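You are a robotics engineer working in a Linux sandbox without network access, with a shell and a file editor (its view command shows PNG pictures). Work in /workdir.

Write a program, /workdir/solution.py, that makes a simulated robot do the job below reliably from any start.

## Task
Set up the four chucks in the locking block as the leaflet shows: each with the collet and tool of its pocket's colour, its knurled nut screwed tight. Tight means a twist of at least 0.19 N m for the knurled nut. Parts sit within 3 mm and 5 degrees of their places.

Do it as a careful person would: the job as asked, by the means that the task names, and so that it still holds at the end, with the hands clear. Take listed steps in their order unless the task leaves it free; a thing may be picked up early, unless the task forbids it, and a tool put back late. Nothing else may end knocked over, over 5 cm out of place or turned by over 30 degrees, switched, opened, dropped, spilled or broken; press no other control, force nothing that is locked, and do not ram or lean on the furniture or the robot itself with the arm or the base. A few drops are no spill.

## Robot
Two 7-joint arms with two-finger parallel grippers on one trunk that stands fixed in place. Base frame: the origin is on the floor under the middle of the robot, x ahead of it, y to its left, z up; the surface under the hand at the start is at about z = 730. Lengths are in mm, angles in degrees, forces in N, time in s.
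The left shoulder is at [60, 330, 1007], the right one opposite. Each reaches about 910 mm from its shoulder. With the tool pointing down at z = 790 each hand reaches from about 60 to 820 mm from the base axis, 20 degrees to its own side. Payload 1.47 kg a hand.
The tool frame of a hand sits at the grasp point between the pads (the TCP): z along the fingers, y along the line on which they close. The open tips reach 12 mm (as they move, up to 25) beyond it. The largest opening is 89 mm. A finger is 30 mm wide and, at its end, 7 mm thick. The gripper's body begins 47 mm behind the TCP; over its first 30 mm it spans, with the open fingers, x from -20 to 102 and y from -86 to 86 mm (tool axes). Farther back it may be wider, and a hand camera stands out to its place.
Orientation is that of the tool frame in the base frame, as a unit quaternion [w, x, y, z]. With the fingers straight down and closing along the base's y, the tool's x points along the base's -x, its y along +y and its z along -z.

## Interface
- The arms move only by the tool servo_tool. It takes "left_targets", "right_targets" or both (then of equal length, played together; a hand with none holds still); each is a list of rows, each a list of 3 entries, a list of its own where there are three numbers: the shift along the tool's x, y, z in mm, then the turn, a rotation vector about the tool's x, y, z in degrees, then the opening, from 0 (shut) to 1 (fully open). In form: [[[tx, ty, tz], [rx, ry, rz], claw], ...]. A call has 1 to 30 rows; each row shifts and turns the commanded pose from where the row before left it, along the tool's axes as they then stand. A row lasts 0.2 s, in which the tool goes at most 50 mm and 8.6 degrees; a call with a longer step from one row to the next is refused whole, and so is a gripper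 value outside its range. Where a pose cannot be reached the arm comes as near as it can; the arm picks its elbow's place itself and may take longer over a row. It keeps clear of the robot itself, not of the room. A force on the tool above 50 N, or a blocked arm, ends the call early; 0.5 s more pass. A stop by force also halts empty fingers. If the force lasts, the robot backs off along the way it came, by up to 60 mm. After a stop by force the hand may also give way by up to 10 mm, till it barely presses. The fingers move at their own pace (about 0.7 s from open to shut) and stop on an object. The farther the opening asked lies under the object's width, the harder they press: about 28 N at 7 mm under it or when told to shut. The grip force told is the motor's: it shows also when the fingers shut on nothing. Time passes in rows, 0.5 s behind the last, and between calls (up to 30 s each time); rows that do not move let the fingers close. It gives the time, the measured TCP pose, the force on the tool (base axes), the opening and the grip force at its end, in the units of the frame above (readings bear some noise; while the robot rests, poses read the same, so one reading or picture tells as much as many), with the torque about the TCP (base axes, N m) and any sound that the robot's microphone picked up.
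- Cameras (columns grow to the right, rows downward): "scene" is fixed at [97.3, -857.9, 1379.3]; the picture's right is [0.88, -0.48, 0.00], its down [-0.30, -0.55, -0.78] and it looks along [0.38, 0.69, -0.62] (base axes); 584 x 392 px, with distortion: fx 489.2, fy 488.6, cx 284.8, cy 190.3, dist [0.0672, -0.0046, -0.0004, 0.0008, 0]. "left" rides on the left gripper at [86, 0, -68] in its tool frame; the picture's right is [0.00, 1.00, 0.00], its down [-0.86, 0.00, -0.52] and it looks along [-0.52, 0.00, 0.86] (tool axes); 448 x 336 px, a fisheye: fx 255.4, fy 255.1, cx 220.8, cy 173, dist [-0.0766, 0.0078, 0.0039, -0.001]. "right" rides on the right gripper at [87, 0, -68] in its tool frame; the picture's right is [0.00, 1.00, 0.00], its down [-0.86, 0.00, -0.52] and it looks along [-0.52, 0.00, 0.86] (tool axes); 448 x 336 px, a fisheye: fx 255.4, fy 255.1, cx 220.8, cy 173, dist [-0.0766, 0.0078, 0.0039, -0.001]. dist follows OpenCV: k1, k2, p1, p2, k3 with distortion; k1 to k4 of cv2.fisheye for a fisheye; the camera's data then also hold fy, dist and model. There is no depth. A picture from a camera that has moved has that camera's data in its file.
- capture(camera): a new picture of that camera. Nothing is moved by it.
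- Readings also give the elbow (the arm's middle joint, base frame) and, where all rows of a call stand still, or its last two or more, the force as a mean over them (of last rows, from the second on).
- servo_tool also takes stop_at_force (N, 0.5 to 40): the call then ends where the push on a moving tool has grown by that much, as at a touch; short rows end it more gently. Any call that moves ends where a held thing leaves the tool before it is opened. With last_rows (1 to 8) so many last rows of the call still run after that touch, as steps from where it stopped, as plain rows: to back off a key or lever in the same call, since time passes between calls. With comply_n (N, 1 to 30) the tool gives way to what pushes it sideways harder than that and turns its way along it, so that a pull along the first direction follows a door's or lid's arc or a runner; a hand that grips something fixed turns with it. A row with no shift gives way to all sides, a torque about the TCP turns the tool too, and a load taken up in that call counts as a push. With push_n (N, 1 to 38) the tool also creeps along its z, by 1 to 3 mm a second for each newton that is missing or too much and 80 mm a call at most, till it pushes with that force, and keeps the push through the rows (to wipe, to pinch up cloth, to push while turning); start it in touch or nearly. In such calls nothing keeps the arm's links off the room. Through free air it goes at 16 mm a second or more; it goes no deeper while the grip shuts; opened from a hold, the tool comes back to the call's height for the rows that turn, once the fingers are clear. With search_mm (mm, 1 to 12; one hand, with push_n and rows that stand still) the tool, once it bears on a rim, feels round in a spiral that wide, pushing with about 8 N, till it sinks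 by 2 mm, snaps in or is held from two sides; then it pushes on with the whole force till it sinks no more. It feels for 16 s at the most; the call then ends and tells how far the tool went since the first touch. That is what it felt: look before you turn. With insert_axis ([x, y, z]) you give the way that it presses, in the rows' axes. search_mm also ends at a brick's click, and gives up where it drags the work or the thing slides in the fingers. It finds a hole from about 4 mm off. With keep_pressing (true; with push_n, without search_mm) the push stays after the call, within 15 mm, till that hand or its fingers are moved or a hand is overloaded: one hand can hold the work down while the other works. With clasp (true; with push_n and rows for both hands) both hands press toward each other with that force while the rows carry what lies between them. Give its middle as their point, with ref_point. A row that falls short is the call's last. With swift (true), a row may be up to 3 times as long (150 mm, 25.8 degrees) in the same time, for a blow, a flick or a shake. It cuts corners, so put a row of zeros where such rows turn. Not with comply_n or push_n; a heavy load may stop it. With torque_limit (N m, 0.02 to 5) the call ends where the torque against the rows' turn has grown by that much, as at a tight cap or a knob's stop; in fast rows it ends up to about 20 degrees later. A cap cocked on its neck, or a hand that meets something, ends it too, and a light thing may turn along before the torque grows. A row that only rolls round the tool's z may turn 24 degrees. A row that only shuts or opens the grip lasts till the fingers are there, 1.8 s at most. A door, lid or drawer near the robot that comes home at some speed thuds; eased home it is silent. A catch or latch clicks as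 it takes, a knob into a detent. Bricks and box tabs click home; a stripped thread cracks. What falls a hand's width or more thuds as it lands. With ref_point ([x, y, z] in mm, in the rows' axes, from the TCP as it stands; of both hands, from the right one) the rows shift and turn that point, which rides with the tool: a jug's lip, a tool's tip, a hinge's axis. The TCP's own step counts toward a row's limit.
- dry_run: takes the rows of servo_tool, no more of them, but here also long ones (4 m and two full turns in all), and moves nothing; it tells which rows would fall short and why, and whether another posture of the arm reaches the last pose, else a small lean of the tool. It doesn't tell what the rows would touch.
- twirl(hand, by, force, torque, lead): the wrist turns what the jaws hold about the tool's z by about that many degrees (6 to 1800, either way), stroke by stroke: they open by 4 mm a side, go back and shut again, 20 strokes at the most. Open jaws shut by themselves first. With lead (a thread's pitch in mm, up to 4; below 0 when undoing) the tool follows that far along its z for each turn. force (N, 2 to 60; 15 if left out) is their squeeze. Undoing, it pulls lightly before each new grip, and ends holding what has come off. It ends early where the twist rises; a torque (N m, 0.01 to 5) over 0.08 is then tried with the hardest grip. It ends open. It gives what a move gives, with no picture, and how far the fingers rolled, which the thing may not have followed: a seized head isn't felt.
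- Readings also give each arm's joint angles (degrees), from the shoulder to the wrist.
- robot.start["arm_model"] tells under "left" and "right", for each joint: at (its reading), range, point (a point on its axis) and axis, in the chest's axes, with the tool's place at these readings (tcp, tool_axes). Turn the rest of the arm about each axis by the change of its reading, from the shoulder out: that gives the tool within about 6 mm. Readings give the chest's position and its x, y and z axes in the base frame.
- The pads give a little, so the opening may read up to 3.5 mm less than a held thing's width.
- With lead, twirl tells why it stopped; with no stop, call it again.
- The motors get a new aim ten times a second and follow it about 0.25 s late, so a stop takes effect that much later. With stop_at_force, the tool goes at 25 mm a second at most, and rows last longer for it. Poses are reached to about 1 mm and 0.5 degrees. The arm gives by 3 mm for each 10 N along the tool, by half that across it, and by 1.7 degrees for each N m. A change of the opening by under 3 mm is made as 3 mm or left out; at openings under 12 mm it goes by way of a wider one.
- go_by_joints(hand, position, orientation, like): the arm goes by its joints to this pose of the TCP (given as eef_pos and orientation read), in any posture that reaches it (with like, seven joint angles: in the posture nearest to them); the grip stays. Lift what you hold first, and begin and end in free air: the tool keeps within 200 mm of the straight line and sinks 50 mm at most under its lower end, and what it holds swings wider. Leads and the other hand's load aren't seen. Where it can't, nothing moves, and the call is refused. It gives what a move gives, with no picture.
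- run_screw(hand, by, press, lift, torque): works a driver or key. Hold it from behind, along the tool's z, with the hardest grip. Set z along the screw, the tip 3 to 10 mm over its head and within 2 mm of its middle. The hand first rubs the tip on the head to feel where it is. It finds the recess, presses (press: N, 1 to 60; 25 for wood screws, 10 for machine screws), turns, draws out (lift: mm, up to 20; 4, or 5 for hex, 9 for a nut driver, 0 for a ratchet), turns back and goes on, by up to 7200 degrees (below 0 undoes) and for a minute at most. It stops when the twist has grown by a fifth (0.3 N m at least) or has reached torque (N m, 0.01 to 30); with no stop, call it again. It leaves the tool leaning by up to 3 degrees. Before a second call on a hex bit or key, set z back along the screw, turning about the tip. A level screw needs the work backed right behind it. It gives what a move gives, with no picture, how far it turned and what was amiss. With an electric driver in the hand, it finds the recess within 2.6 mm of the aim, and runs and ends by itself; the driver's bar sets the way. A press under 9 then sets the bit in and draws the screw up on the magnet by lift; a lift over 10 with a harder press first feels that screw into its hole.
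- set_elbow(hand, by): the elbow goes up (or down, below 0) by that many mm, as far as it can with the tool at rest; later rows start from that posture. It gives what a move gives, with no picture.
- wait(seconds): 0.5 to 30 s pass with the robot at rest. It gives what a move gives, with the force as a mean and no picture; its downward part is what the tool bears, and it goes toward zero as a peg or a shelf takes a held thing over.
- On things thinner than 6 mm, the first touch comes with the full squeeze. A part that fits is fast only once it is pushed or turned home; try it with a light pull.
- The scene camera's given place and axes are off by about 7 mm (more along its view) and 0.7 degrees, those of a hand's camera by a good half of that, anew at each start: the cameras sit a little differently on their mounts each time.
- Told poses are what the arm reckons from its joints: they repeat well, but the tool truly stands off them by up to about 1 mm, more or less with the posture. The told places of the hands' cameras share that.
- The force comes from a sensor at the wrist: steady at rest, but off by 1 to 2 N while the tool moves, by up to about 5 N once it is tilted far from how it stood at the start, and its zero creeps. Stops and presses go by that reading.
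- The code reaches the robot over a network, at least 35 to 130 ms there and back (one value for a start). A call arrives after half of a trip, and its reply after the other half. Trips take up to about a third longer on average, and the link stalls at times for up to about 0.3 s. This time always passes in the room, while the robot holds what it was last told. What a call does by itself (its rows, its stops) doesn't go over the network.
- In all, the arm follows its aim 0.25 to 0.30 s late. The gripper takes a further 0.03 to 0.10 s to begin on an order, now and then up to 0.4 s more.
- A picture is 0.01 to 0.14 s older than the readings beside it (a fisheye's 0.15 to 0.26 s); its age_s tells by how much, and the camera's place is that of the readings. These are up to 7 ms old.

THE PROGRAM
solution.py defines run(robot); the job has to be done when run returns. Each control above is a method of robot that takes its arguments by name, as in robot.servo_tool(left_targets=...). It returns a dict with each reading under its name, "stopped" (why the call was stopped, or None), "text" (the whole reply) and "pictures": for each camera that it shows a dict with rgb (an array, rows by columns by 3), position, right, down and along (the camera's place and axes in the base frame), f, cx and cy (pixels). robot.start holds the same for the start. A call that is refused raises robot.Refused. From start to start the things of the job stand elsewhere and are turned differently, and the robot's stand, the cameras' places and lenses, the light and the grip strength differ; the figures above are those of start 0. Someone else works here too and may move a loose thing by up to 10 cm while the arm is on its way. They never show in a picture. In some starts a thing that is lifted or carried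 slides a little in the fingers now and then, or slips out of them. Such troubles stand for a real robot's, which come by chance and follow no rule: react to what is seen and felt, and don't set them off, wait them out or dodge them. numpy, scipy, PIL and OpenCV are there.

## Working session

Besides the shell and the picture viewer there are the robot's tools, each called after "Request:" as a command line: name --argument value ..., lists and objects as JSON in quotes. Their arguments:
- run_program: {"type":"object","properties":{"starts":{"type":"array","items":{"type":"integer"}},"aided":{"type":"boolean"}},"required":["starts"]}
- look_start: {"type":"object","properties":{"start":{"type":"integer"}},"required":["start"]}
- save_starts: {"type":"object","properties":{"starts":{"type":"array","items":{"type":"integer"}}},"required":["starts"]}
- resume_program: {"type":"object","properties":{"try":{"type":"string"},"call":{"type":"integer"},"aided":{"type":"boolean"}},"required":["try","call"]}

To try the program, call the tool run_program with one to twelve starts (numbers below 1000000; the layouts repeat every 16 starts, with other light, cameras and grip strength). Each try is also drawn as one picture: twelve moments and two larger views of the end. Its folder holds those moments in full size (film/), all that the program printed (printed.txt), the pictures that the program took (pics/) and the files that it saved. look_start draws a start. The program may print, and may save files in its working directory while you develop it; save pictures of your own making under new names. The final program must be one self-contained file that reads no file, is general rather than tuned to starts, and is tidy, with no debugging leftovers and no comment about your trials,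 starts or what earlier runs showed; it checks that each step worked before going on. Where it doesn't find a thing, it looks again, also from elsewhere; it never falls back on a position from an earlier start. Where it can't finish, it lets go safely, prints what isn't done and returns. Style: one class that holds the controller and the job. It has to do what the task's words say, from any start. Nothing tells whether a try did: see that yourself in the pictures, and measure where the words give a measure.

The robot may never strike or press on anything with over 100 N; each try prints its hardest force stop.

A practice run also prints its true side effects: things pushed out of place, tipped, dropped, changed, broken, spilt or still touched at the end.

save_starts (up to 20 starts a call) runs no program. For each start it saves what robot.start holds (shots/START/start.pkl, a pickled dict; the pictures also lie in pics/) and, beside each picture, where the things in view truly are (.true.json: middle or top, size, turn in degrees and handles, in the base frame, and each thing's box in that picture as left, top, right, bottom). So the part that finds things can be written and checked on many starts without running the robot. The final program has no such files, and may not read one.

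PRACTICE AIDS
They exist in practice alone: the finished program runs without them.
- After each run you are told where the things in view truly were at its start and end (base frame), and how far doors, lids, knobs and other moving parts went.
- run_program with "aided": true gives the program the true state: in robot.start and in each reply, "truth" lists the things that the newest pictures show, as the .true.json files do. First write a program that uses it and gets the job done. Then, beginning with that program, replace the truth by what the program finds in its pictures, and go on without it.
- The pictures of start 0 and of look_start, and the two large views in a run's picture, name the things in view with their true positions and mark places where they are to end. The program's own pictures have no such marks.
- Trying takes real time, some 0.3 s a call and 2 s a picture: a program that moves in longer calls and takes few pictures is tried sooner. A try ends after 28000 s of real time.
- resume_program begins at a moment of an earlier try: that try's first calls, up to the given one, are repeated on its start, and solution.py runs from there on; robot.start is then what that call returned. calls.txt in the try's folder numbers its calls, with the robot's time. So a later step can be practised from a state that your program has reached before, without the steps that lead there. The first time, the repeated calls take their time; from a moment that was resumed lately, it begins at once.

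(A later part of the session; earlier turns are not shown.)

Request:
run_program --starts '[140,141,142,143,144,145,146,147]' --aided false

```text
start 140: the program ran to its end; ended at 1444 s after 792 calls; force stops 0; side effects: none; picture: runs/041_start140/film.png
truly, at the start (base frame, mm): collet chuck middle [459.0, 75.0, 788.0], turned -14.0 degrees; red collet middle [326.0, 160.0, 741.0], turned 103.0 degrees; twist drill middle [579.0, -375.0, 788.0], turned -90.0 degrees; collet chuck middle [333.0, 234.0, 776.0], turned -13.0 degrees; yellow collet middle [632.0, 310.0, 759.0], turned 60.0 degrees; reamer middle [579.0, -425.0, 789.0], turned -90.0 degrees; collet chuck middle [414.0, 299.0, 788.0], turned 61.0 degrees; green collet middle [392.0, 17.0, 759.0], turned 2.0 degrees; edge finder middle [579.0, -325.0, 781.0], turned -90.0 degrees; collet chuck middle [634.0, 90.0, 788.0], turned 120.0 degrees; blue collet middle [612.0, -11.0, 759.0], turned 38.0 degrees; spot drill middle [579.0, -275.0, 783.0], turned -90.0 degrees; knurled nut middle [337.0, -319.0, 749.0], turned -116.0 degrees; knurled nut middle [365.0, -116.0, 753.0], turned 153.0 degrees; knurled nut middle [552.0, -479.0, 750.0], turned 134.0 degrees; knurled nut middle [368.0, -210.0, 753.0], turned -133.0 degrees
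truly, at the end (base frame, mm): collet chuck middle [539.0, -183.0, 794.0], turned -91.0 degrees; red collet middle [540.0, 42.0, 835.0], turned -142.0 degrees; twist drill middle [540.0, 41.0, 864.0], turned -61.0 degrees; collet chuck middle [539.0, -33.0, 794.0], turned -88.0 degrees; yellow collet middle [539.0, -33.0, 835.0], turned 14.0 degrees; reamer middle [539.0, -34.0, 865.0], turned -59.0 degrees; collet chuck middle [539.0, 42.0, 794.0], turned 92.0 degrees; green collet middle [539.0, -108.0, 835.0], turned 1.0 degrees; edge finder middle [539.0, -108.0, 857.0], turned -75.0 degrees; collet chuck middle [539.0, -108.0, 794.0], turned 90.0 degrees; blue collet middle [540.0, -183.0, 835.0], turned 49.0 degrees; spot drill middle [540.0, -183.0, 859.0], turned -93.0 degrees; knurled nut middle [539.0, 42.0, 841.0], turned 4.0 degrees; knurled nut middle [539.0, -108.0, 841.0], turned 152.0 degrees; knurled nut middle [539.0, -33.0, 841.0], turned -105.0 degrees; knurled nut middle [539.0, -183.0, 841.0], turned -140.0 degrees
All four chucks are set up and their nuts are tight.

start 141: the program ran to its end; ended at 1617 s after 904 calls; force stops 0; side effects: none; picture: runs/041_start141/film.png
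truly, at the start (base frame, mm): collet chuck middle [701.0, 187.0, 788.0], turned 93.0 degrees; red collet middle [374.0, 255.0, 741.0], turned -64.0 degrees; twist drill middle [629.0, -375.0, 788.0], turned -90.0 degrees; collet chuck middle [662.0, 327.0, 788.0], turned -78.0 degrees; yellow collet middle [481.0, -224.0, 759.0], turned 125.0 degrees; reamer middle [629.0, -425.0, 789.0], turned -90.0 degrees; collet chuck middle [408.0, 27.0, 788.0], turned 85.0 degrees; green collet middle [486.0, 255.0, 759.0], turned -23.0 degrees; edge finder middle [629.0, -325.0, 781.0], turned -90.0 degrees; collet chuck middle [664.0, 403.0, 750.0], turned -6.0 degrees; blue collet middle [455.0, -125.0, 759.0], turned -172.0 degrees; spot drill middle [629.0, -275.0, 783.0], turned -90.0 degrees; knurled nut middle [560.0, -480.0, 749.0], turned -11.0 degrees; knurled nut middle [701.0, -58.0, 753.0], turned -156.0 degrees; knurled nut middle [533.0, -304.0, 753.0], turned 42.0 degrees; knurled nut middle [677.0, -304.0, 753.0], turned 71.0 degrees
truly, at the end (base frame, mm): collet chuck middle [589.0, 42.0, 794.0], turned 92.0 degrees; red collet middle [590.0, 42.0, 835.0], turned 34.0 degrees; twist drill middle [590.0, 42.0, 864.0], turned -61.0 degrees; collet chuck middle [589.0, -33.0, 794.0], turned -90.0 degrees; yellow collet middle [590.0, -33.0, 835.0], turned 108.0 degrees; reamer middle [590.0, -34.0, 865.0], turned -62.0 degrees; collet chuck middle [589.0, -108.0, 794.0], turned 92.0 degrees; green collet middle [589.0, -108.0, 835.0], turned -56.0 degrees; edge finder middle [589.0, -108.0, 857.0], turned -74.0 degrees; collet chuck middle [589.0, -183.0, 794.0], turned -88.0 degrees; blue collet middle [589.0, -183.0, 835.0], turned -175.0 degrees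; spot drill middle [589.0, -183.0, 859.0], turned -90.0 degrees; knurled nut middle [589.0, -33.0, 841.0], turned 105.0 degrees; knurled nut middle [589.0, 42.0, 841.0], turned -157.0 degrees; knurled nut middle [589.0, -108.0, 841.0], turned 61.0 degrees; knurled nut middle [589.0, -183.0, 841.0], turned 87.0 degrees
All four chucks are set up and their nuts are tight.

start 142: the program ran to its end; ended at 1430 s after 791 calls; force stops 0; side effects: none; picture: runs/041_start142/film.png
truly, at the start (base frame, mm): collet chuck middle [439.0, 360.0, 791.0], turned -90.0 degrees; red collet middle [497.0, 427.0, 759.0], turned 136.0 degrees; twist drill middle [529.0, -275.0, 788.0], turned -90.0 degrees; collet chuck middle [558.0, 421.0, 788.0], turned -14.0 degrees; yellow collet middle [350.0, -96.0, 759.0], turned -120.0 degrees; reamer middle [529.0, -325.0, 789.0], turned -90.0 degrees; collet chuck middle [520.0, 212.0, 787.0], turned -175.0 degrees; green collet middle [300.0, 415.0, 759.0], turned -91.0 degrees; edge finder middle [529.0, -225.0, 781.0], turned -90.0 degrees; collet chuck middle [287.0, 224.0, 776.0], turned -44.0 degrees; blue collet middle [366.0, 32.0, 759.0], turned -109.0 degrees; spot drill middle [529.0, -175.0, 783.0], turned -90.0 degrees; knurled nut middle [286.0, -160.0, 748.0], turned -15.0 degrees; knurled nut middle [347.0, -296.0, 753.0], turned 30.0 degrees; knurled nut middle [600.0, -383.0, 748.0], turned -172.0 degrees; knurled nut middle [451.0, -381.0, 749.0], turned -24.0 degrees
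truly, at the end (base frame, mm): collet chuck middle [489.0, 67.0, 794.0], turned -92.0 degrees; red collet middle [489.0, 142.0, 835.0], turned -178.0 degrees; twist drill middle [489.0, 142.0, 864.0], turned -63.0 degrees; collet chuck middle [489.0, -83.0, 794.0], turned -89.0 degrees; yellow collet middle [489.0, 67.0, 835.0], turned -113.0 degrees; reamer middle [489.0, 67.0, 865.0], turned -63.0 degrees; collet chuck middle [489.0, 142.0, 794.0], turned -91.0 degrees; green collet middle [490.0, -8.0, 835.0], turned -141.0 degrees; edge finder middle [490.0, -8.0, 857.0], turned -74.0 degrees; collet chuck middle [489.0, -8.0, 794.0], turned -88.0 degrees; blue collet middle [490.0, -83.0, 835.0], turned -112.0 degrees; spot drill middle [490.0, -83.0, 859.0], turned -75.0 degrees; knurled nut middle [489.0, 67.0, 841.0], turned -47.0 degrees; knurled nut middle [489.0, -83.0, 841.0], turned 44.0 degrees; knurled nut middle [489.0, 142.0, 841.0], turned -34.0 degrees; knurled nut middle [489.0, -8.0, 841.0], turned 90.0 degrees
All four chucks are set up and their nuts are tight.

start 143: the program ran to its end; ended at 1600 s after 939 calls; force stops 0; side effects: none; picture: runs/041_start143/film.png
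truly, at the start (base frame, mm): collet chuck middle [746.0, 51.0, 788.0], turned -14.0 degrees; red collet middle [563.0, -67.0, 759.0], turned -103.0 degrees; twist drill middle [679.0, -425.0, 788.0], turned -90.0 degrees; collet chuck middle [459.0, 99.0, 788.0], turned -136.0 degrees; yellow collet middle [765.0, 226.0, 759.0], turned 83.0 degrees; reamer middle [679.0, -475.0, 789.0], turned -90.0 degrees; collet chuck middle [589.0, 125.0, 791.0], turned -90.0 degrees; green collet middle [694.0, 265.0, 759.0], turned 30.0 degrees; edge finder middle [679.0, -375.0, 781.0], turned -90.0 degrees; collet chuck middle [746.0, 131.0, 788.0], turned -132.0 degrees; blue collet middle [519.0, -34.0, 759.0], turned -16.0 degrees; spot drill middle [679.0, -325.0, 783.0], turned -90.0 degrees; knurled nut middle [537.0, -156.0, 753.0], turned -128.0 degrees; knurled nut middle [435.0, -45.0, 748.0], turned -18.0 degrees; knurled nut middle [681.0, -535.0, 748.0], turned 105.0 degrees; knurled nut middle [456.0, -513.0, 750.0], turned -46.0 degrees
truly, at the end (base frame, mm): collet chuck middle [639.0, -82.0, 794.0], turned -92.0 degrees; red collet middle [639.0, -7.0, 835.0], turned -81.0 degrees; twist drill middle [639.0, -7.0, 864.0], turned -61.0 degrees; collet chuck middle [639.0, -157.0, 794.0], turned -88.0 degrees; yellow collet middle [639.0, -83.0, 835.0], turned 64.0 degrees; reamer middle [639.0, -82.0, 865.0], turned -67.0 degrees; collet chuck middle [639.0, -232.0, 794.0], turned -88.0 degrees; green collet middle [640.0, -157.0, 835.0], turned 68.0 degrees; edge finder middle [640.0, -157.0, 857.0], turned -75.0 degrees; collet chuck middle [639.0, -7.0, 794.0], turned -92.0 degrees; blue collet middle [639.0, -233.0, 835.0], turned -54.0 degrees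; spot drill middle [639.0, -232.0, 859.0], turned -87.0 degrees; knurled nut middle [639.0, -157.0, 841.0], turned -175.0 degrees; knurled nut middle [639.0, -232.0, 841.0], turned 0.0 degrees; knurled nut middle [639.0, -82.0, 841.0], turned -153.0 degrees; knurled nut middle [639.0, -7.0, 841.0], turned 107.0 degrees
All four chucks are set up and their nuts are tight.

start 144: the program ran to its end; ended at 1380 s after 743 calls; force stops 0; side effects: none; picture: runs/041_start144/film.png
truly, at the start (base frame, mm): collet chuck middle [378.0, 18.0, 788.0], turned -18.0 degrees; red collet middle [304.0, 209.0, 759.0], turned 66.0 degrees; twist drill middle [529.0, -375.0, 788.0], turned -90.0 degrees; collet chuck middle [306.0, 266.0, 788.0], turned 93.0 degrees; yellow collet middle [387.0, -202.0, 759.0], turned 56.0 degrees; reamer middle [529.0, -425.0, 789.0], turned -90.0 degrees; collet chuck middle [320.0, -81.0, 788.0], turned 142.0 degrees; green collet middle [373.0, 130.0, 759.0], turned -14.0 degrees; edge finder middle [529.0, -325.0, 781.0], turned -90.0 degrees; collet chuck middle [591.0, 55.0, 788.0], turned 125.0 degrees; blue collet middle [601.0, 140.0, 759.0], turned 23.0 degrees; spot drill middle [529.0, -275.0, 783.0], turned -90.0 degrees; knurled nut middle [330.0, -189.0, 753.0], turned 13.0 degrees; knurled nut middle [591.0, -179.0, 753.0], turned -54.0 degrees; knurled nut middle [321.0, -466.0, 753.0], turned -29.0 degrees; knurled nut middle [450.0, -269.0, 753.0], turned 124.0 degrees
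truly, at the end (base frame, mm): collet chuck middle [489.0, -108.0, 794.0], turned -89.0 degrees; red collet middle [489.0, 43.0, 835.0], turned 52.0 degrees; twist drill middle [490.0, 43.0, 864.0], turned -61.0 degrees; collet chuck middle [489.0, 42.0, 794.0], turned 92.0 degrees; yellow collet middle [489.0, -32.0, 835.0], turned 59.0 degrees; reamer middle [489.0, -32.0, 865.0], turned -60.0 degrees; collet chuck middle [489.0, -183.0, 794.0], turned 92.0 degrees; green collet middle [489.0, -108.0, 835.0], turned -62.0 degrees; edge finder middle [489.0, -108.0, 857.0], turned -60.0 degrees; collet chuck middle [489.0, -33.0, 794.0], turned 92.0 degrees; blue collet middle [489.0, -183.0, 835.0], turned 22.0 degrees; spot drill middle [490.0, -183.0, 859.0], turned -90.0 degrees; knurled nut middle [489.0, -108.0, 841.0], turned 13.0 degrees; knurled nut middle [489.0, 42.0, 841.0], turned -45.0 degrees; knurled nut middle [489.0, -33.0, 841.0], turned 31.0 degrees; knurled nut middle [489.0, -183.0, 841.0], turned -146.0 degrees
All four chucks are set up and their nuts are tight.

start 145: the program ran to its end; ended at 1446 s after 832 calls; force stops 0; side effects: none; picture: runs/041_start145/film.png
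truly, at the start (base frame, mm): collet chuck middle [380.0, 328.0, 788.0], turned 146.0 degrees; red collet middle [400.0, -43.0, 759.0], turned -76.0 degrees; twist drill middle [579.0, -375.0, 788.0], turned -90.0 degrees; collet chuck middle [338.0, 50.0, 776.0], turned -127.0 degrees; yellow collet middle [420.0, 34.0, 759.0], turned -99.0 degrees; reamer middle [579.0, -425.0, 789.0], turned -90.0 degrees; collet chuck middle [609.0, 376.0, 753.0], turned 179.0 degrees; green collet middle [617.0, 49.0, 759.0], turned -88.0 degrees; edge finder middle [579.0, -325.0, 781.0], turned -90.0 degrees; collet chuck middle [450.0, -125.0, 788.0], turned 31.0 degrees; blue collet middle [635.0, 129.0, 759.0], turned -36.0 degrees; spot drill middle [579.0, -275.0, 783.0], turned -90.0 degrees; knurled nut middle [531.0, -296.0, 753.0], turned -103.0 degrees; knurled nut middle [677.0, -355.0, 750.0], turned -106.0 degrees; knurled nut middle [383.0, -427.0, 753.0], turned -117.0 degrees; knurled nut middle [535.0, -409.0, 753.0], turned -158.0 degrees
truly, at the end (base frame, mm): collet chuck middle [539.0, -108.0, 794.0], turned 92.0 degrees; red collet middle [539.0, 43.0, 835.0], turned -76.0 degrees; twist drill middle [539.0, 43.0, 864.0], turned -61.0 degrees; collet chuck middle [539.0, -33.0, 794.0], turned -88.0 degrees; yellow collet middle [539.0, -32.0, 835.0], turned -103.0 degrees; reamer middle [539.0, -32.0, 865.0], turned -60.0 degrees; collet chuck middle [539.0, -183.0, 794.0], turned 92.0 degrees; green collet middle [539.0, -108.0, 835.0], turned -91.0 degrees; edge finder middle [539.0, -108.0, 857.0], turned -75.0 degrees; collet chuck middle [539.0, 42.0, 794.0], turned 90.0 degrees; blue collet middle [539.0, -182.0, 835.0], turned -51.0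 degrees; spot drill middle [539.0, -182.0, 859.0], turned -89.0 degrees; knurled nut middle [539.0, -183.0, 841.0], turned -92.0 degrees; knurled nut middle [539.0, -33.0, 841.0], turned -76.0 degrees; knurled nut middle [539.0, 42.0, 841.0], turned -72.0 degrees; knurled nut middle [539.0, -108.0, 841.0], turned -142.0 degrees
All four chucks are set up and their nuts are tight.

start 146: the program ran to its end; ended at 1536 s after 875 calls; force stops 0; side effects: none; picture: runs/041_start146/film.png
truly, at the start (base frame, mm): collet chuck middle [373.0, 394.0, 776.0], turned 22.0 degrees; red collet middle [287.0, 385.0, 747.0], turned -128.0 degrees; twist drill middle [529.0, -325.0, 788.0], turned -90.0 degrees; collet chuck middle [423.0, 430.0, 751.0], turned 45.0 degrees; yellow collet middle [286.0, 260.0, 747.0], turned -25.0 degrees; reamer middle [529.0, -375.0, 789.0], turned -90.0 degrees; collet chuck middle [581.0, 122.0, 788.0], turned 179.0 degrees; green collet middle [329.0, 12.0, 759.0], turned -137.0 degrees; edge finder middle [529.0, -275.0, 781.0], turned -90.0 degrees; collet chuck middle [608.0, 351.0, 788.0], turned 123.0 degrees; blue collet middle [315.0, 174.0, 759.0], turned -72.0 degrees; spot drill middle [529.0, -225.0, 783.0], turned -90.0 degrees; knurled nut middle [419.0, -336.0, 753.0], turned 12.0 degrees; knurled nut middle [288.0, -65.0, 749.0], turned 127.0 degrees; knurled nut middle [401.0, -68.0, 753.0], turned 15.0 degrees; knurled nut middle [584.0, -261.0, 753.0], turned -174.0 degrees
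truly, at the end (base frame, mm): collet chuck middle [489.0, 17.0, 794.0], turned 88.0 degrees; red collet middle [489.0, 92.0, 835.0], turned -175.0 degrees; twist drill middle [489.0, 92.0, 864.0], turned -46.0 degrees; collet chuck middle [489.0, -58.0, 794.0], turned 88.0 degrees; yellow collet middle [489.0, 18.0, 835.0], turned -54.0 degrees; reamer middle [489.0, 18.0, 865.0], turned -64.0 degrees; collet chuck middle [489.0, -133.0, 794.0], turned 88.0 degrees; green collet middle [489.0, -58.0, 835.0], turned -123.0 degrees; edge finder middle [489.0, -58.0, 857.0], turned -77.0 degrees; collet chuck middle [489.0, 92.0, 794.0], turned 92.0 degrees; blue collet middle [490.0, -133.0, 835.0], turned -70.0 degrees; spot drill middle [490.0, -133.0, 859.0], turned -92.0 degrees; knurled nut middle [489.0, 92.0, 841.0], turned 58.0 degrees; knurled nut middle [489.0, 17.0, 841.0], turned -4.0 degrees; knurled nut middle [489.0, -58.0, 841.0], turned -85.0 degrees; knurled nut middle [489.0, -133.0, 841.0], turned -177.0 degrees
Trouble: the green collet is no longer where it was
All four chucks are set up and their nuts are tight.

start 147: the program ran to its end; ended at 1397 s after 782 calls; force stops 0; side effects: none; picture: runs/041_start147/film.png
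truly, at the start (base frame, mm): collet chuck middle [675.0, -43.0, 788.0], turned -162.0 degrees; red collet middle [458.0, -132.0, 759.0], turned -99.0 degrees; twist drill middle [629.0, -425.0, 788.0], turned -90.0 degrees; collet chuck middle [428.0, 271.0, 788.0], turned 154.0 degrees; yellow collet middle [419.0, -21.0, 759.0], turned -90.0 degrees; reamer middle [629.0, -475.0, 789.0], turned -90.0 degrees; collet chuck middle [539.0, 125.0, 791.0], turned -90.0 degrees; green collet middle [686.0, 118.0, 759.0], turned 15.0 degrees; edge finder middle [629.0, -375.0, 781.0], turned -90.0 degrees; collet chuck middle [610.0, 62.0, 786.0], turned 180.0 degrees; blue collet middle [715.0, 20.0, 759.0], turned 84.0 degrees; spot drill middle [629.0, -325.0, 783.0], turned -90.0 degrees; knurled nut middle [684.0, -165.0, 753.0], turned -53.0 degrees; knurled nut middle [387.0, -140.0, 749.0], turned 80.0 degrees; knurled nut middle [442.0, -508.0, 753.0], turned 61.0 degrees; knurled nut middle [440.0, -227.0, 753.0], turned 113.0 degrees
truly, at the end (base frame, mm): collet chuck middle [589.0, -233.0, 794.0], turned -90.0 degrees; red collet middle [589.0, -8.0, 835.0], turned -100.0 degrees; twist drill middle [588.0, -8.0, 864.0], turned -74.0 degrees; collet chuck middle [589.0, -83.0, 794.0], turned 89.0 degrees; yellow collet middle [589.0, -82.0, 835.0], turned -89.0 degrees; reamer middle [589.0, -83.0, 865.0], turned -64.0 degrees; collet chuck middle [589.0, -158.0, 794.0], turned -88.0 degrees; green collet middle [590.0, -157.0, 835.0], turned -21.0 degrees; edge finder middle [590.0, -158.0, 857.0], turned -82.0 degrees; collet chuck middle [589.0, -8.0, 794.0], turned -88.0 degrees; blue collet middle [589.0, -233.0, 835.0], turned 68.0 degrees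; spot drill middle [589.0, -232.0, 859.0], turned -92.0 degrees; knurled nut middle [589.0, -233.0, 841.0], turned -57.0 degrees; knurled nut middle [589.0, -83.0, 841.0], turned 88.0 degrees; knurled nut middle [589.0, -8.0, 841.0], turned 113.0 degrees; knurled nut middle [589.0, -158.0, 841.0], turned 114.0 degrees
All four chucks are set up and their nuts are tight.
```

```bash
cd /workdir; cp -r src src_v5; cp solution.py src_v5/solution_clean.py; md5sum solution.py
```

```text
a5079bbbd3bfa9515f6607bdcd0f22f5  solution.py
```

Request:
run_program --starts '[148,149,150,151,152,153,154,155]' --aided false

```text
start 148: the program ran to its end; ended at 1353 s after 757 calls; force stops 0; side effects: none; picture: runs/042_start148/film.png
truly, at the start (base frame, mm): collet chuck middle [591.0, 85.0, 788.0], turned 148.0 degrees; red collet middle [377.0, 228.0, 759.0], turned 158.0 degrees; twist drill middle [529.0, -275.0, 788.0], turned -90.0 degrees; collet chuck middle [518.0, 429.0, 788.0], turned 146.0 degrees; yellow collet middle [404.0, 418.0, 759.0], turned -153.0 degrees; reamer middle [529.0, -325.0, 789.0], turned -90.0 degrees; collet chuck middle [587.0, 186.0, 788.0], turned 154.0 degrees; green collet middle [350.0, 73.0, 759.0], turned -87.0 degrees; edge finder middle [529.0, -225.0, 781.0], turned -90.0 degrees; collet chuck middle [664.0, 417.0, 752.0], turned 92.0 degrees; blue collet middle [302.0, 324.0, 759.0], turned -13.0 degrees; spot drill middle [529.0, -175.0, 783.0], turned -90.0 degrees; knurled nut middle [368.0, -100.0, 753.0], turned -112.0 degrees; knurled nut middle [439.0, -173.0, 753.0], turned -105.0 degrees; knurled nut middle [340.0, -11.0, 753.0], turned -29.0 degrees; knurled nut middle [595.0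, -345.0, 753.0], turned 150.0 degrees
truly, at the end (base frame, mm): collet chuck middle [489.0, 67.0, 794.0], turned 89.0 degrees; red collet middle [489.0, 142.0, 835.0], turned 146.0 degrees; twist drill middle [489.0, 142.0, 864.0], turned -60.0 degrees; collet chuck middle [489.0, -83.0, 794.0], turned 91.0 degrees; yellow collet middle [490.0, 66.0, 835.0], turned -104.0 degrees; reamer middle [490.0, 66.0, 865.0], turned -62.0 degrees; collet chuck middle [489.0, -8.0, 794.0], turned 91.0 degrees; green collet middle [490.0, -8.0, 835.0], turned -88.0 degrees; edge finder middle [490.0, -8.0, 857.0], turned -76.0 degrees; collet chuck middle [489.0, 142.0, 794.0], turned -89.0 degrees; blue collet middle [490.0, -83.0, 835.0], turned -67.0 degrees; spot drill middle [490.0, -83.0, 859.0], turned -76.0 degrees; knurled nut middle [489.0, -8.0, 841.0], turned -113.0 degrees; knurled nut middle [489.0, 142.0, 841.0], turned -140.0 degrees; knurled nut middle [489.0, -83.0, 841.0], turned -36.0 degrees; knurled nut middle [489.0, 67.0, 841.0], turned -177.0 degrees
All four chucks are set up and their nuts are tight.

start 149: the program ran to its end; ended at 1467 s after 846 calls; force stops 0; side effects: none; picture: runs/042_start149/film.png
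truly, at the start (base frame, mm): collet chuck middle [456.0, 295.0, 788.0], turned 177.0 degrees; red collet middle [641.0, 273.0, 759.0], turned 119.0 degrees; twist drill middle [679.0, -225.0, 788.0], turned -90.0 degrees; collet chuck middle [753.0, 436.0, 788.0], turned -159.0 degrees; yellow collet middle [450.0, 26.0, 759.0], turned 39.0 degrees; reamer middle [679.0, -275.0, 789.0], turned -90.0 degrees; collet chuck middle [497.0, 103.0, 788.0], turned 74.0 degrees; green collet middle [551.0, 99.0, 759.0], turned 90.0 degrees; edge finder middle [679.0, -175.0, 781.0], turned -90.0 degrees; collet chuck middle [433.0, 474.0, 776.0], turned 143.0 degrees; blue collet middle [751.0, 351.0, 759.0], turned -142.0 degrees; spot drill middle [679.0, -125.0, 783.0], turned -90.0 degrees; knurled nut middle [530.0, 37.0, 753.0], turned -105.0 degrees; knurled nut middle [746.0, 41.0, 753.0], turned -165.0 degrees; knurled nut middle [751.0, -183.0, 753.0], turned -159.0 degrees; knurled nut middle [595.0, -271.0, 753.0], turned -112.0 degrees
truly, at the end (base frame, mm): collet chuck middle [639.0, -33.0, 794.0], turned 91.0 degrees; red collet middle [639.0, 192.0, 835.0], turned 19.0 degrees; twist drill middle [639.0, 192.0, 864.0], turned -60.0 degrees; collet chuck middle [639.0, 117.0, 794.0], turned -89.0 degrees; yellow collet middle [640.0, 117.0, 835.0], turned 39.0 degrees; reamer middle [639.0, 117.0, 865.0], turned -61.0 degrees; collet chuck middle [639.0, 192.0, 794.0], turned 92.0 degrees; green collet middle [639.0, 43.0, 835.0], turned 129.0 degrees; edge finder middle [639.0, 43.0, 857.0], turned -75.0 degrees; collet chuck middle [639.0, 42.0, 794.0], turned 92.0 degrees; blue collet middle [639.0, -32.0, 835.0], turned -104.0 degrees; spot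 drill middle [639.0, -32.0, 859.0], turned -90.0 degrees; knurled nut middle [639.0, 192.0, 841.0], turned -60.0 degrees; knurled nut middle [639.0, 117.0, 841.0], turned -164.0 degrees; knurled nut middle [639.0, -33.0, 841.0], turned -144.0 degrees; knurled nut middle [639.0, 42.0, 841.0], turned -81.0 degrees
Trouble: a move ended early: stopped in row 3 (left hand): the held thing left the tool; the commanded pose is now the measured one
Trouble: the blue collet is no longer where it was
All four chucks are set up and their nuts are tight.

start 150: the program ran to its end; ended at 1516 s after 870 calls; force stops 0; side effects: none; picture: runs/042_start150/film.png
truly, at the start (base frame, mm): collet chuck middle [646.0, 268.0, 788.0], turned 161.0 degrees; red collet middle [358.0, 173.0, 759.0], turned -151.0 degrees; twist drill middle [579.0, -425.0, 788.0], turned -90.0 degrees; collet chuck middle [659.0, 175.0, 788.0], turned -117.0 degrees; yellow collet middle [464.0, -9.0, 759.0], turned 57.0 degrees; reamer middle [579.0, -475.0, 789.0], turned -90.0 degrees; collet chuck middle [643.0, -78.0, 788.0], turned -28.0 degrees; green collet middle [417.0, 265.0, 759.0], turned -12.0 degrees; edge finder middle [579.0, -375.0, 781.0], turned -90.0 degrees; collet chuck middle [621.0, 68.0, 788.0], turned -177.0 degrees; blue collet middle [360.0, -118.0, 759.0], turned -179.0 degrees; spot drill middle [579.0, -325.0, 783.0], turned -90.0 degrees; knurled nut middle [414.0, -312.0, 753.0], turned 131.0 degrees; knurled nut middle [677.0, -464.0, 750.0], turned -130.0 degrees; knurled nut middle [342.0, -515.0, 748.0], turned -151.0 degrees; knurled nut middle [522.0, -496.0, 753.0], turned -158.0 degrees
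truly, at the end (base frame, mm): collet chuck middle [539.0, -158.0, 794.0], turned 91.0 degrees; red collet middle [540.0, -8.0, 835.0], turned -146.0 degrees; twist drill middle [540.0, -8.0, 864.0], turned -77.0 degrees; collet chuck middle [539.0, -8.0, 794.0], turned -92.0 degrees; yellow collet middle [539.0, -82.0, 835.0], turned 41.0 degrees; reamer middle [539.0, -82.0, 865.0], turned -63.0 degrees; collet chuck middle [539.0, -233.0, 794.0], turned -90.0 degrees; green collet middle [539.0, -158.0, 835.0], turned -42.0 degrees; edge finder middle [539.0, -158.0, 857.0], turned -74.0 degrees; collet chuck middle [539.0, -83.0, 794.0], turned -92.0 degrees; blue collet middle [538.0, -232.0, 835.0], turned 174.0 degrees; spot drill middle [538.0, -232.0, 859.0], turned -92.0 degrees; knurled nut middle [539.0, -233.0, 841.0], turned 135.0 degrees; knurled nut middle [539.0, -83.0, 841.0], turned -105.0 degrees; knurled nut middle [539.0, -8.0, 841.0], turned 38.0 degrees; knurled nut middle [539.0, -158.0, 841.0], turned -129.0 degrees
Trouble: the chuck has left the fingers
All four chucks are set up and their nuts are tight.

start 151: the program ran to its end; ended at 2379 s after 1548 calls; force stops 0; side effects: collet red on the floor; picture: runs/042_start151/film.png
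truly, at the start (base frame, mm): collet chuck middle [742.0, 327.0, 788.0], turned 10.0 degrees; red collet middle [428.0, 370.0, 741.0], turned 144.0 degrees; twist drill middle [679.0, -275.0, 788.0], turned -90.0 degrees; collet chuck middle [706.0, 426.0, 788.0], turned -142.0 degrees; yellow collet middle [531.0, 254.0, 759.0], turned 28.0 degrees; reamer middle [679.0, -325.0, 789.0], turned -90.0 degrees; collet chuck middle [589.0, 275.0, 791.0], turned -90.0 degrees; green collet middle [544.0, 440.0, 747.0], turned 115.0 degrees; edge finder middle [679.0, -225.0, 781.0], turned -90.0 degrees; collet chuck middle [747.0, 35.0, 788.0], turned -118.0 degrees; blue collet middle [556.0, -20.0, 759.0], turned 145.0 degrees; spot drill middle [679.0, -175.0, 783.0], turned -90.0 degrees; knurled nut middle [451.0, 32.0, 753.0], turned 55.0 degrees; knurled nut middle [492.0, -94.0, 753.0], turned 45.0 degrees; knurled nut middle [759.0, -310.0, 753.0], turned 161.0 degrees; knurled nut middle [579.0, -256.0, 753.0], turned -26.0 degrees
truly, at the end (base frame, mm): collet chuck middle [639.0, 142.0, 794.0], turned 90.0 degrees; red collet middle [355.0, 563.0, 11.0], turned 133.0 degrees; twist drill middle [679.0, -275.0, 788.0], turned -90.0 degrees; collet chuck middle [639.0, 67.0, 794.0], turned -89.0 degrees; yellow collet middle [639.0, 67.0, 835.0], turned 9.0 degrees; reamer middle [639.0, 67.0, 865.0], turned -74.0 degrees; collet chuck middle [639.0, -83.0, 794.0], turned -88.0 degrees; green collet middle [639.0, -8.0, 835.0], turned 83.0 degrees; edge finder middle [639.0, -8.0, 857.0], turned -75.0 degrees; collet chuck middle [639.0, -8.0, 794.0], turned -89.0 degrees; blue collet middle [639.0, -83.0, 835.0], turned 39.0 degrees; spot drill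 middle [639.0, -83.0, 859.0], turned -89.0 degrees; knurled nut middle [451.0, 32.0, 753.0], turned 55.0 degrees; knurled nut middle [639.0, 67.0, 841.0], turned 47.0 degrees; knurled nut middle [639.0, -8.0, 841.0], turned -169.0 degrees; knurled nut middle [639.0, -83.0, 841.0], turned -31.0 degrees
Trouble: a move ended early: stopped in row 3 (left hand): the held thing left the tool; the commanded pose is now the measured one
Trouble: the nut is no longer where it was
Not done: the red pocket lacks its collet, tool, nut.

start 152: the program ran to its end; ended at 1475 s after 818 calls; force stops 0; side effects: none; picture: runs/042_start152/film.png
truly, at the start (base frame, mm): collet chuck middle [469.0, 376.0, 788.0], turned 78.0 degrees; red collet middle [602.0, 90.0, 759.0], turned 72.0 degrees; twist drill middle [529.0, -325.0, 788.0], turned -90.0 degrees; collet chuck middle [414.0, 144.0, 763.0], turned 150.0 degrees; yellow collet middle [562.0, -32.0, 759.0], turned 25.0 degrees; reamer middle [529.0, -375.0, 789.0], turned -90.0 degrees; collet chuck middle [404.0, 28.0, 788.0], turned -107.0 degrees; green collet middle [371.0, 348.0, 759.0], turned -169.0 degrees; edge finder middle [529.0, -275.0, 781.0], turned -90.0 degrees; collet chuck middle [667.0, 467.0, 751.0], turned 120.0 degrees; blue collet middle [387.0, 255.0, 759.0], turned 153.0 degrees; spot drill middle [529.0, -225.0, 783.0], turned -90.0 degrees; knurled nut middle [337.0, -127.0, 753.0], turned 11.0 degrees; knurled nut middle [345.0, -238.0, 753.0], turned 63.0 degrees; knurled nut middle [467.0, -259.0, 753.0], turned 115.0 degrees; knurled nut middle [338.0, -407.0, 753.0], turned -162.0 degrees
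truly, at the end (base frame, mm): collet chuck middle [489.0, 17.0, 794.0], turned 91.0 degrees; red collet middle [490.0, 92.0, 835.0], turned 72.0 degrees; twist drill middle [490.0, 92.0, 864.0], turned -47.0 degrees; collet chuck middle [489.0, 92.0, 794.0], turned 90.0 degrees; yellow collet middle [489.0, 17.0, 835.0], turned 52.0 degrees; reamer middle [489.0, 16.0, 865.0], turned -62.0 degrees; collet chuck middle [489.0, -58.0, 794.0], turned -88.0 degrees; green collet middle [489.0, -58.0, 835.0], turned 162.0 degrees; edge finder middle [490.0, -58.0, 857.0], turned -76.0 degrees; collet chuck middle [489.0, -133.0, 794.0], turned 89.0 degrees; blue collet middle [490.0, -133.0, 835.0], turned 111.0 degrees; spot drill middle [489.0, -133.0, 859.0], turned -92.0 degrees; knurled nut middle [489.0, -58.0, 841.0], turned 12.0 degrees; knurled nut middle [489.0, 17.0, 841.0], turned 76.0 degrees; knurled nut middle [489.0, -133.0, 841.0], turned 127.0 degrees; knurled nut middle [489.0, 92.0, 841.0], turned -133.0 degrees
Trouble: the nut is no longer where it was
All four chucks are set up and their nuts are tight.

start 153: the program ran to its end; ended at 1498 s after 812 calls; force stops 0; side effects: none; picture: runs/042_start153/film.png
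truly, at the start (base frame, mm): collet chuck middle [516.0, 24.0, 788.0], turned -41.0 degrees; red collet middle [458.0, -45.0, 759.0], turned 119.0 degrees; twist drill middle [679.0, -375.0, 788.0], turned -90.0 degrees; collet chuck middle [759.0, 260.0, 788.0], turned -45.0 degrees; yellow collet middle [691.0, 345.0, 747.0], turned -152.0 degrees; reamer middle [679.0, -425.0, 789.0], turned -90.0 degrees; collet chuck middle [549.0, 319.0, 788.0], turned -117.0 degrees; green collet middle [434.0, 151.0, 747.0], turned -25.0 degrees; edge finder middle [679.0, -325.0, 781.0], turned -90.0 degrees; collet chuck middle [719.0, 47.0, 788.0], turned -94.0 degrees; blue collet middle [528.0, 184.0, 759.0], turned -50.0 degrees; spot drill middle [679.0, -275.0, 783.0], turned -90.0 degrees; knurled nut middle [543.0, -107.0, 753.0], turned 143.0 degrees; knurled nut middle [506.0, -412.0, 753.0], turned -150.0 degrees; knurled nut middle [596.0, -478.0, 750.0], turned -25.0 degrees; knurled nut middle [454.0, -243.0, 753.0], turned 150.0 degrees
truly, at the end (base frame, mm): collet chuck middle [639.0, -182.0, 794.0], turned -88.0 degrees; red collet middle [638.0, 43.0, 835.0], turned 129.0 degrees; twist drill middle [639.0, 43.0, 864.0], turned -60.0 degrees; collet chuck middle [639.0, -107.0, 794.0], turned -90.0 degrees; yellow collet middle [639.0, -32.0, 835.0], turned 172.0 degrees; reamer middle [639.0, -32.0, 865.0], turned -77.0 degrees; collet chuck middle [639.0, 43.0, 794.0], turned -88.0 degrees; green collet middle [638.0, -107.0, 835.0], turned -37.0 degrees; edge finder middle [638.0, -107.0, 857.0], turned -77.0 degrees; collet chuck middle [639.0, -33.0, 794.0], turned -91.0 degrees; blue collet middle [638.0, -182.0, 835.0], turned -53.0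 degrees; spot drill middle [638.0, -182.0, 859.0], turned -90.0 degrees; knurled nut middle [639.0, -107.0, 841.0], turned 87.0 degrees; knurled nut middle [639.0, -182.0, 841.0], turned -135.0 degrees; knurled nut middle [639.0, 43.0, 841.0], turned 76.0 degrees; knurled nut middle [639.0, -33.0, 841.0], turned 168.0 degrees
All four chucks are set up and their nuts are tight.

start 154: the program ran to its end; ended at 1351 s after 770 calls; force stops 0; side effects: none; picture: runs/042_start154/film.png
truly, at the start (base frame, mm): collet chuck middle [424.0, 15.0, 788.0], turned -70.0 degrees; red collet middle [533.0, 270.0, 759.0], turned -103.0 degrees; twist drill middle [579.0, -425.0, 788.0], turned -90.0 degrees; collet chuck middle [628.0, 292.0, 776.0], turned -11.0 degrees; yellow collet middle [460.0, -103.0, 759.0], turned 94.0 degrees; reamer middle [579.0, -475.0, 789.0], turned -90.0 degrees; collet chuck middle [645.0, 22.0, 788.0], turned -141.0 degrees; green collet middle [370.0, 271.0, 759.0], turned 100.0 degrees; edge finder middle [579.0, -375.0, 781.0], turned -90.0 degrees; collet chuck middle [657.0, 202.0, 788.0], turned 144.0 degrees; blue collet middle [649.0, -71.0, 759.0], turned 119.0 degrees; spot drill middle [579.0, -325.0, 783.0], turned -90.0 degrees; knurled nut middle [444.0, -514.0, 753.0], turned -147.0 degrees; knurled nut middle [378.0, -127.0, 753.0], turned 119.0 degrees; knurled nut middle [666.0, -387.0, 753.0], turned -116.0 degrees; knurled nut middle [384.0, -331.0, 753.0], turned -162.0 degrees
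truly, at the end (base frame, mm): collet chuck middle [539.0, -8.0, 794.0], turned -91.0 degrees; red collet middle [540.0, -8.0, 835.0], turned -69.0 degrees; twist drill middle [540.0, -8.0, 864.0], turned -63.0 degrees; collet chuck middle [539.0, -83.0, 794.0], turned -90.0 degrees; yellow collet middle [539.0, -83.0, 835.0], turned 62.0 degrees; reamer middle [539.0, -83.0, 865.0], turned -61.0 degrees; collet chuck middle [539.0, -233.0, 794.0], turned -88.0 degrees; green collet middle [538.0, -158.0, 835.0], turned 69.0 degrees; edge finder middle [538.0, -158.0, 857.0], turned -76.0 degrees; collet chuck middle [539.0, -158.0, 794.0], turned 91.0 degrees; blue collet middle [540.0, -233.0, 835.0], turned 119.0 degrees; spot drill middle [540.0, -234.0, 859.0], turned -76.0 degrees; knurled nut middle [539.0, -83.0, 841.0], turned -119.0 degrees; knurled nut middle [539.0, -158.0, 841.0], turned 119.0 degrees; knurled nut middle [539.0, -8.0, 841.0], turned -89.0 degrees; knurled nut middle [539.0, -233.0, 841.0], turned -148.0 degrees
All four chucks are set up and their nuts are tight.

start 155: the program ran to its end; ended at 1598 s after 906 calls; force stops 0; side effects: none; picture: runs/042_start155/film.png
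truly, at the start (base frame, mm): collet chuck middle [439.0, 410.0, 791.0], turned -90.0 degrees; red collet middle [306.0, 93.0, 759.0], turned -174.0 degrees; twist drill middle [529.0, -225.0, 788.0], turned -90.0 degrees; collet chuck middle [479.0, 500.0, 754.0], turned -169.0 degrees; yellow collet middle [279.0, 210.0, 741.0], turned 73.0 degrees; reamer middle [529.0, -275.0, 789.0], turned -90.0 degrees; collet chuck middle [450.0, 490.0, 776.0], turned -76.0 degrees; green collet middle [381.0, 189.0, 759.0], turned 55.0 degrees; edge finder middle [529.0, -175.0, 781.0], turned -90.0 degrees; collet chuck middle [608.0, 361.0, 788.0], turned 67.0 degrees; blue collet middle [379.0, 72.0, 759.0], turned -109.0 degrees; spot drill middle [529.0, -125.0, 783.0], turned -90.0 degrees; knurled nut middle [602.0, -116.0, 753.0], turned 173.0 degrees; knurled nut middle [459.0, -182.0, 753.0], turned -49.0 degrees; knurled nut middle [352.0, -138.0, 753.0], turned -21.0 degrees; knurled nut middle [287.0, -287.0, 748.0], turned -167.0 degrees
truly, at the end (base frame, mm): collet chuck middle [489.0, 42.0, 794.0], turned -89.0 degrees; twist drill middle [489.0, 192.0, 864.0], turned -62.0 degrees; collet chuck middle [489.0, -33.0, 794.0], turned -88.0 degrees; yellow collet middle [489.0, 117.0, 835.0], turned -13.0 degrees; reamer middle [489.0, 117.0, 865.0], turned -62.0 degrees; collet chuck middle [489.0, 192.0, 794.0], turned -91.0 degrees; green collet middle [489.0, 42.0, 835.0], turned 69.0 degrees; edge finder middle [489.0, 42.0, 857.0], turned -76.0 degrees; collet chuck middle [489.0, 117.0, 794.0], turned 90.0 degrees; blue collet middle [489.0, -33.0, 835.0], turned -112.0 degrees; spot drill middle [489.0, -33.0, 859.0], turned -91.0 degrees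; knurled nut middle [489.0, 192.0, 841.0], turned 179.0 degrees; knurled nut middle [489.0, 42.0, 841.0], turned -43.0 degrees; knurled nut middle [489.0, -33.0, 841.0], turned -17.0 degrees; knurled nut middle [489.0, 117.0, 841.0], turned 167.0 degrees
Trouble: a move ended early: stopped (left hand): the held thing left the tool; the commanded pose is now the measured one
Trouble: a move ended early: stopped in row 4 (right hand): the held thing left the tool; the commanded pose is now the measured one
Trouble: a move ended early: stopped in row 3 (right hand): the held thing left the tool; the commanded pose is now the measured one
All four chucks are set up and their nuts are tight.
```

```bash
cd /workdir; cat dev/last.py; cat dev/mo.py; ls runs/042_start151 runs/042_start151/film; sed -n 1,5p runs/042_start151/calls.txt; grep -n -i "left the\|stop" runs/042_start151/calls.txt | head; cd dev; python last.py 042_start155
```

```text
import sys,glob,os,cv2,numpy as np
rows=[]
for r in sys.argv[1:]:
    pics=[f for f in sorted(glob.glob('/workdir/runs/'+r+'/pics/*.png'),key=lambda f:int(os.path.basename(f).split('_')[0]))]
    ims=[]
    for f in pics[-4:]:
        im=cv2.resize(cv2.imread(f),(448,336)); cv2.putText(im,r+' '+os.path.basename(f),(3,14),0,.5,(0,255,255),1); ims.append(im)
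    rows.append(np.hstack(ims))
cv2.imwrite('/workdir/dev/t.png',np.vstack(rows))
# mo.py run first last [step] : montage of the pictures taken between two calls
import sys,glob,os,cv2,numpy as np
d='/workdir/runs/'+sys.argv[1]; a,b=int(sys.argv[2]),int(sys.argv[3]); st=int(sys.argv[4]) if len(sys.argv)>4 else 1
L=[l.split() for l in open(d+'/calls.txt')]; caps=[(int(l[0]),float(l[1])) for l in L if l[-1]=='capture']
pics=[f for f in sorted(glob.glob(d+'/pics/*.png'),key=lambda f:int(os.path.basename(f).split('_')[0])) if not os.path.basename(f).startswith('000_')]
ims=[]
for (c,t),f in list(zip(caps[::-1],pics[::-1]))[::-1]:
    if a<=c<=b:
        im=cv2.resize(cv2.imread(f),(320,240),interpolation=cv2.INTER_AREA); cv2.putText(im,'#%d %.0fs %s'%(c,t,os.path.basename(f)[4:5]),(3,14),0,.5,(0,255,255),1); ims.append(im)
ims=ims[::st]; print(len(ims))
while len(ims)%6: ims.append(0*ims[0])
cv2.imwrite('/workdir/dev/t.png',np.vstack([np.hstack(ims[i:i+6]) for i in range(0,len(ims),6)]))
runs/042_start151:
calls.txt
film
film.png
pics
printed.txt
solution.py

runs/042_start151/film:
00_0s.png
01_46s.png
02_95s.png
03_232s.png
04_356s.png
05_549s.png
06_754s.png
07_928s.png
08_1144s.png
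09_1560s.png
10_1919s.png
11_2379s.png
1 1.2 s servo_tool
2 3.7 s go_by_joints
3 6.0 s go_by_joints
4 10.0 s go_by_joints
5 11.1 s wait
```

View /workdir/dev/t.png

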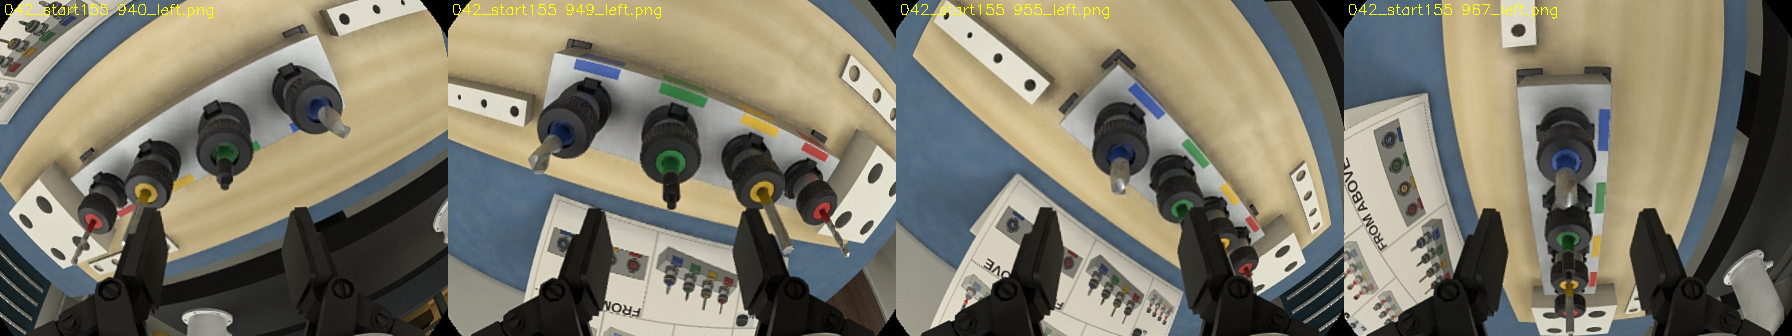

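```bash
cd /workdir/dev; python mo.py 042_start151 230 480 | head; awk '$1>=230 && $1<=480' ../runs/042_start151/calls.txt | awk '{printf "%s:%s:%s ", $1,$2,substr($4,1,5)}' | fold -w 220
```

```text
57
230:348.3:wait 231:348.4:captu 232:350.0:servo 233:353.7:servo 234:355.9:servo 235:357.1:wait 236:358.1:servo 237:359.8:servo 238:360.9:wait 239:361.1:captu 240:362.2:servo 241:364.0:go_by 242:364.9:servo 243:366.2:servo
 244:367.3:wait 245:367.4:captu 246:370.1:go_by 247:371.2:wait 248:371.4:captu 249:373.7:servo 250:376.0:go_by 251:377.1:wait 252:377.3:captu 253:379.3:servo 254:380.4:wait 255:380.5:captu 256:381.9:servo 257:383.2:servo
 258:384.3:wait 259:384.4:captu 260:386.5:servo 261:388.2:go_by 262:389.1:servo 263:390.2:wait 264:390.3:captu 265:392.3:servo 266:395.6:servo 267:396.7:wait 268:397.8:servo 269:399.1:servo 270:400.1:go_by 271:401.4:serv
o 272:403.5:servo 273:408.3:servo 274:409.4:wait 275:410.5:servo 276:412.4:go_by 277:413.9:servo 278:415.0:wait 279:415.1:captu 280:417.3:go_by 281:418.4:wait 282:418.5:captu 283:420.7:servo 284:423.0:go_by 285:423.9:ser
vo 286:425.0:wait 287:425.1:captu 288:426.1:servo 289:428.0:servo 290:429.3:wait 291:429.4:captu 292:430.8:servo 293:432.1:servo 294:433.2:wait 295:433.3:captu 296:435.6:servo 297:437.8:go_by 298:438.8:servo 299:439.9:wa
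it 300:440.0:captu 301:442.1:servo 302:445.4:servo 303:446.5:wait 304:447.6:servo 305:449.1:servo 306:450.1:go_by 307:451.2:servo 308:453.3:servo 309:458.5:servo 310:459.6:wait 311:460.6:servo 312:463.3:go_by 313:464.9:g
o_by 314:466.7:go_by 315:468.4:go_by 316:469.5:wait 317:469.6:captu 318:472.0:go_by 319:473.2:wait 320:473.3:captu 321:475.8:servo 322:477.0:servo 323:479.2:go_by 324:481.4:go_by 325:482.7:servo 326:483.8:wait 327:483.9:
captu 328:485.9:servo 329:487.0:wait 330:487.1:captu 331:488.3:servo 332:489.2:servo 333:490.2:servo 334:492.3:servo 335:493.4:wait 336:493.6:captu 337:495.7:servo 338:498.5:go_by 339:499.5:servo 340:500.6:wait 341:500.7
:captu 342:502.8:servo 343:503.6:servo 344:506.3:servo 345:507.4:wait 346:508.5:servo 347:510.0:servo 348:511.2:go_by 349:512.5:servo 350:514.3:servo 351:519.4:servo 352:520.5:wait 353:521.6:servo 354:524.2:go_by 355:525
.8:go_by 356:528.4:go_by 357:529.9:servo 358:531.0:wait 359:531.1:captu 360:533.8:go_by 361:535.0:wait 362:535.1:captu 363:539.6:go_by 364:540.7:wait 365:540.9:captu 366:543.0:go_by 367:544.1:wait 368:544.3:captu 369:549
.5:servo 370:554.1:go_by 371:555.2:wait 372:555.4:captu 373:557.5:servo 374:558.7:wait 375:558.8:captu 376:560.2:servo 377:561.8:servo 378:563.0:wait 379:563.1:captu 380:564.6:servo 381:565.7:servo 382:567.1:go_by 383:56
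8.5:servo 384:569.7:wait 385:569.8:captu 386:572.7:go_by 387:573.8:wait 388:573.9:captu 389:578.3:go_by 390:579.4:wait 391:579.5:captu 392:581.1:go_by 393:582.3:wait 394:582.4:captu 395:586.5:go_by 396:587.7:wait 397:587
.8:captu 398:589.7:go_by 399:590.8:wait 400:591.0:captu 401:592.4:go_by 402:593.5:wait 403:593.6:captu 404:595.4:go_by 405:596.5:wait 406:596.7:captu 407:599.7:servo 408:602.1:go_by 409:604.1:go_by 410:605.2:wait 411:605
.4:captu 412:607.2:go_by 413:608.3:wait 414:608.5:captu 415:610.7:go_by 416:611.8:wait 417:611.9:captu 418:614.4:go_by 419:615.5:wait 420:615.6:captu 421:618.3:go_by 422:620.1:go_by 423:622.5:go_by 424:623.6:wait 425:623
.7:captu 426:625.4:go_by 427:626.5:wait 428:626.7:captu 429:628.9:go_by 430:630.0:wait 431:630.1:captu 432:632.6:go_by 433:633.7:wait 434:633.8:captu 435:637.4:go_by 436:640.5:go_by 437:641.6:wait 438:641.7:captu 439:643
.5:go_by 440:644.6:wait 441:644.7:captu 442:646.2:go_by 443:647.4:wait 444:647.5:captu 445:650.0:go_by 446:651.1:wait 447:651.2:captu 448:654.8:go_by 449:658.0:go_by 450:659.1:wait 451:659.2:captu 452:661.8:go_by 453:662
.9:wait 454:663.0:captu 455:664.6:go_by 456:665.7:wait 457:665.8:captu 458:668.3:go_by 459:669.4:wait 460:669.6:captu 461:672.8:go_by 462:674.5:go_by 463:677.7:go_by 464:678.8:wait 465:678.9:captu 466:680.8:go_by 467:681
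.9:wait 468:682.0:captu 469:683.4:go_by 470:684.5:wait 471:684.6:captu 472:686.3:go_by 473:687.5:wait 474:687.6:captu 475:690.9:go_by 476:692.1:wait 477:692.2:captu 478:695.0:go_by 479:696.1:wait 480:696.3:captu 
```

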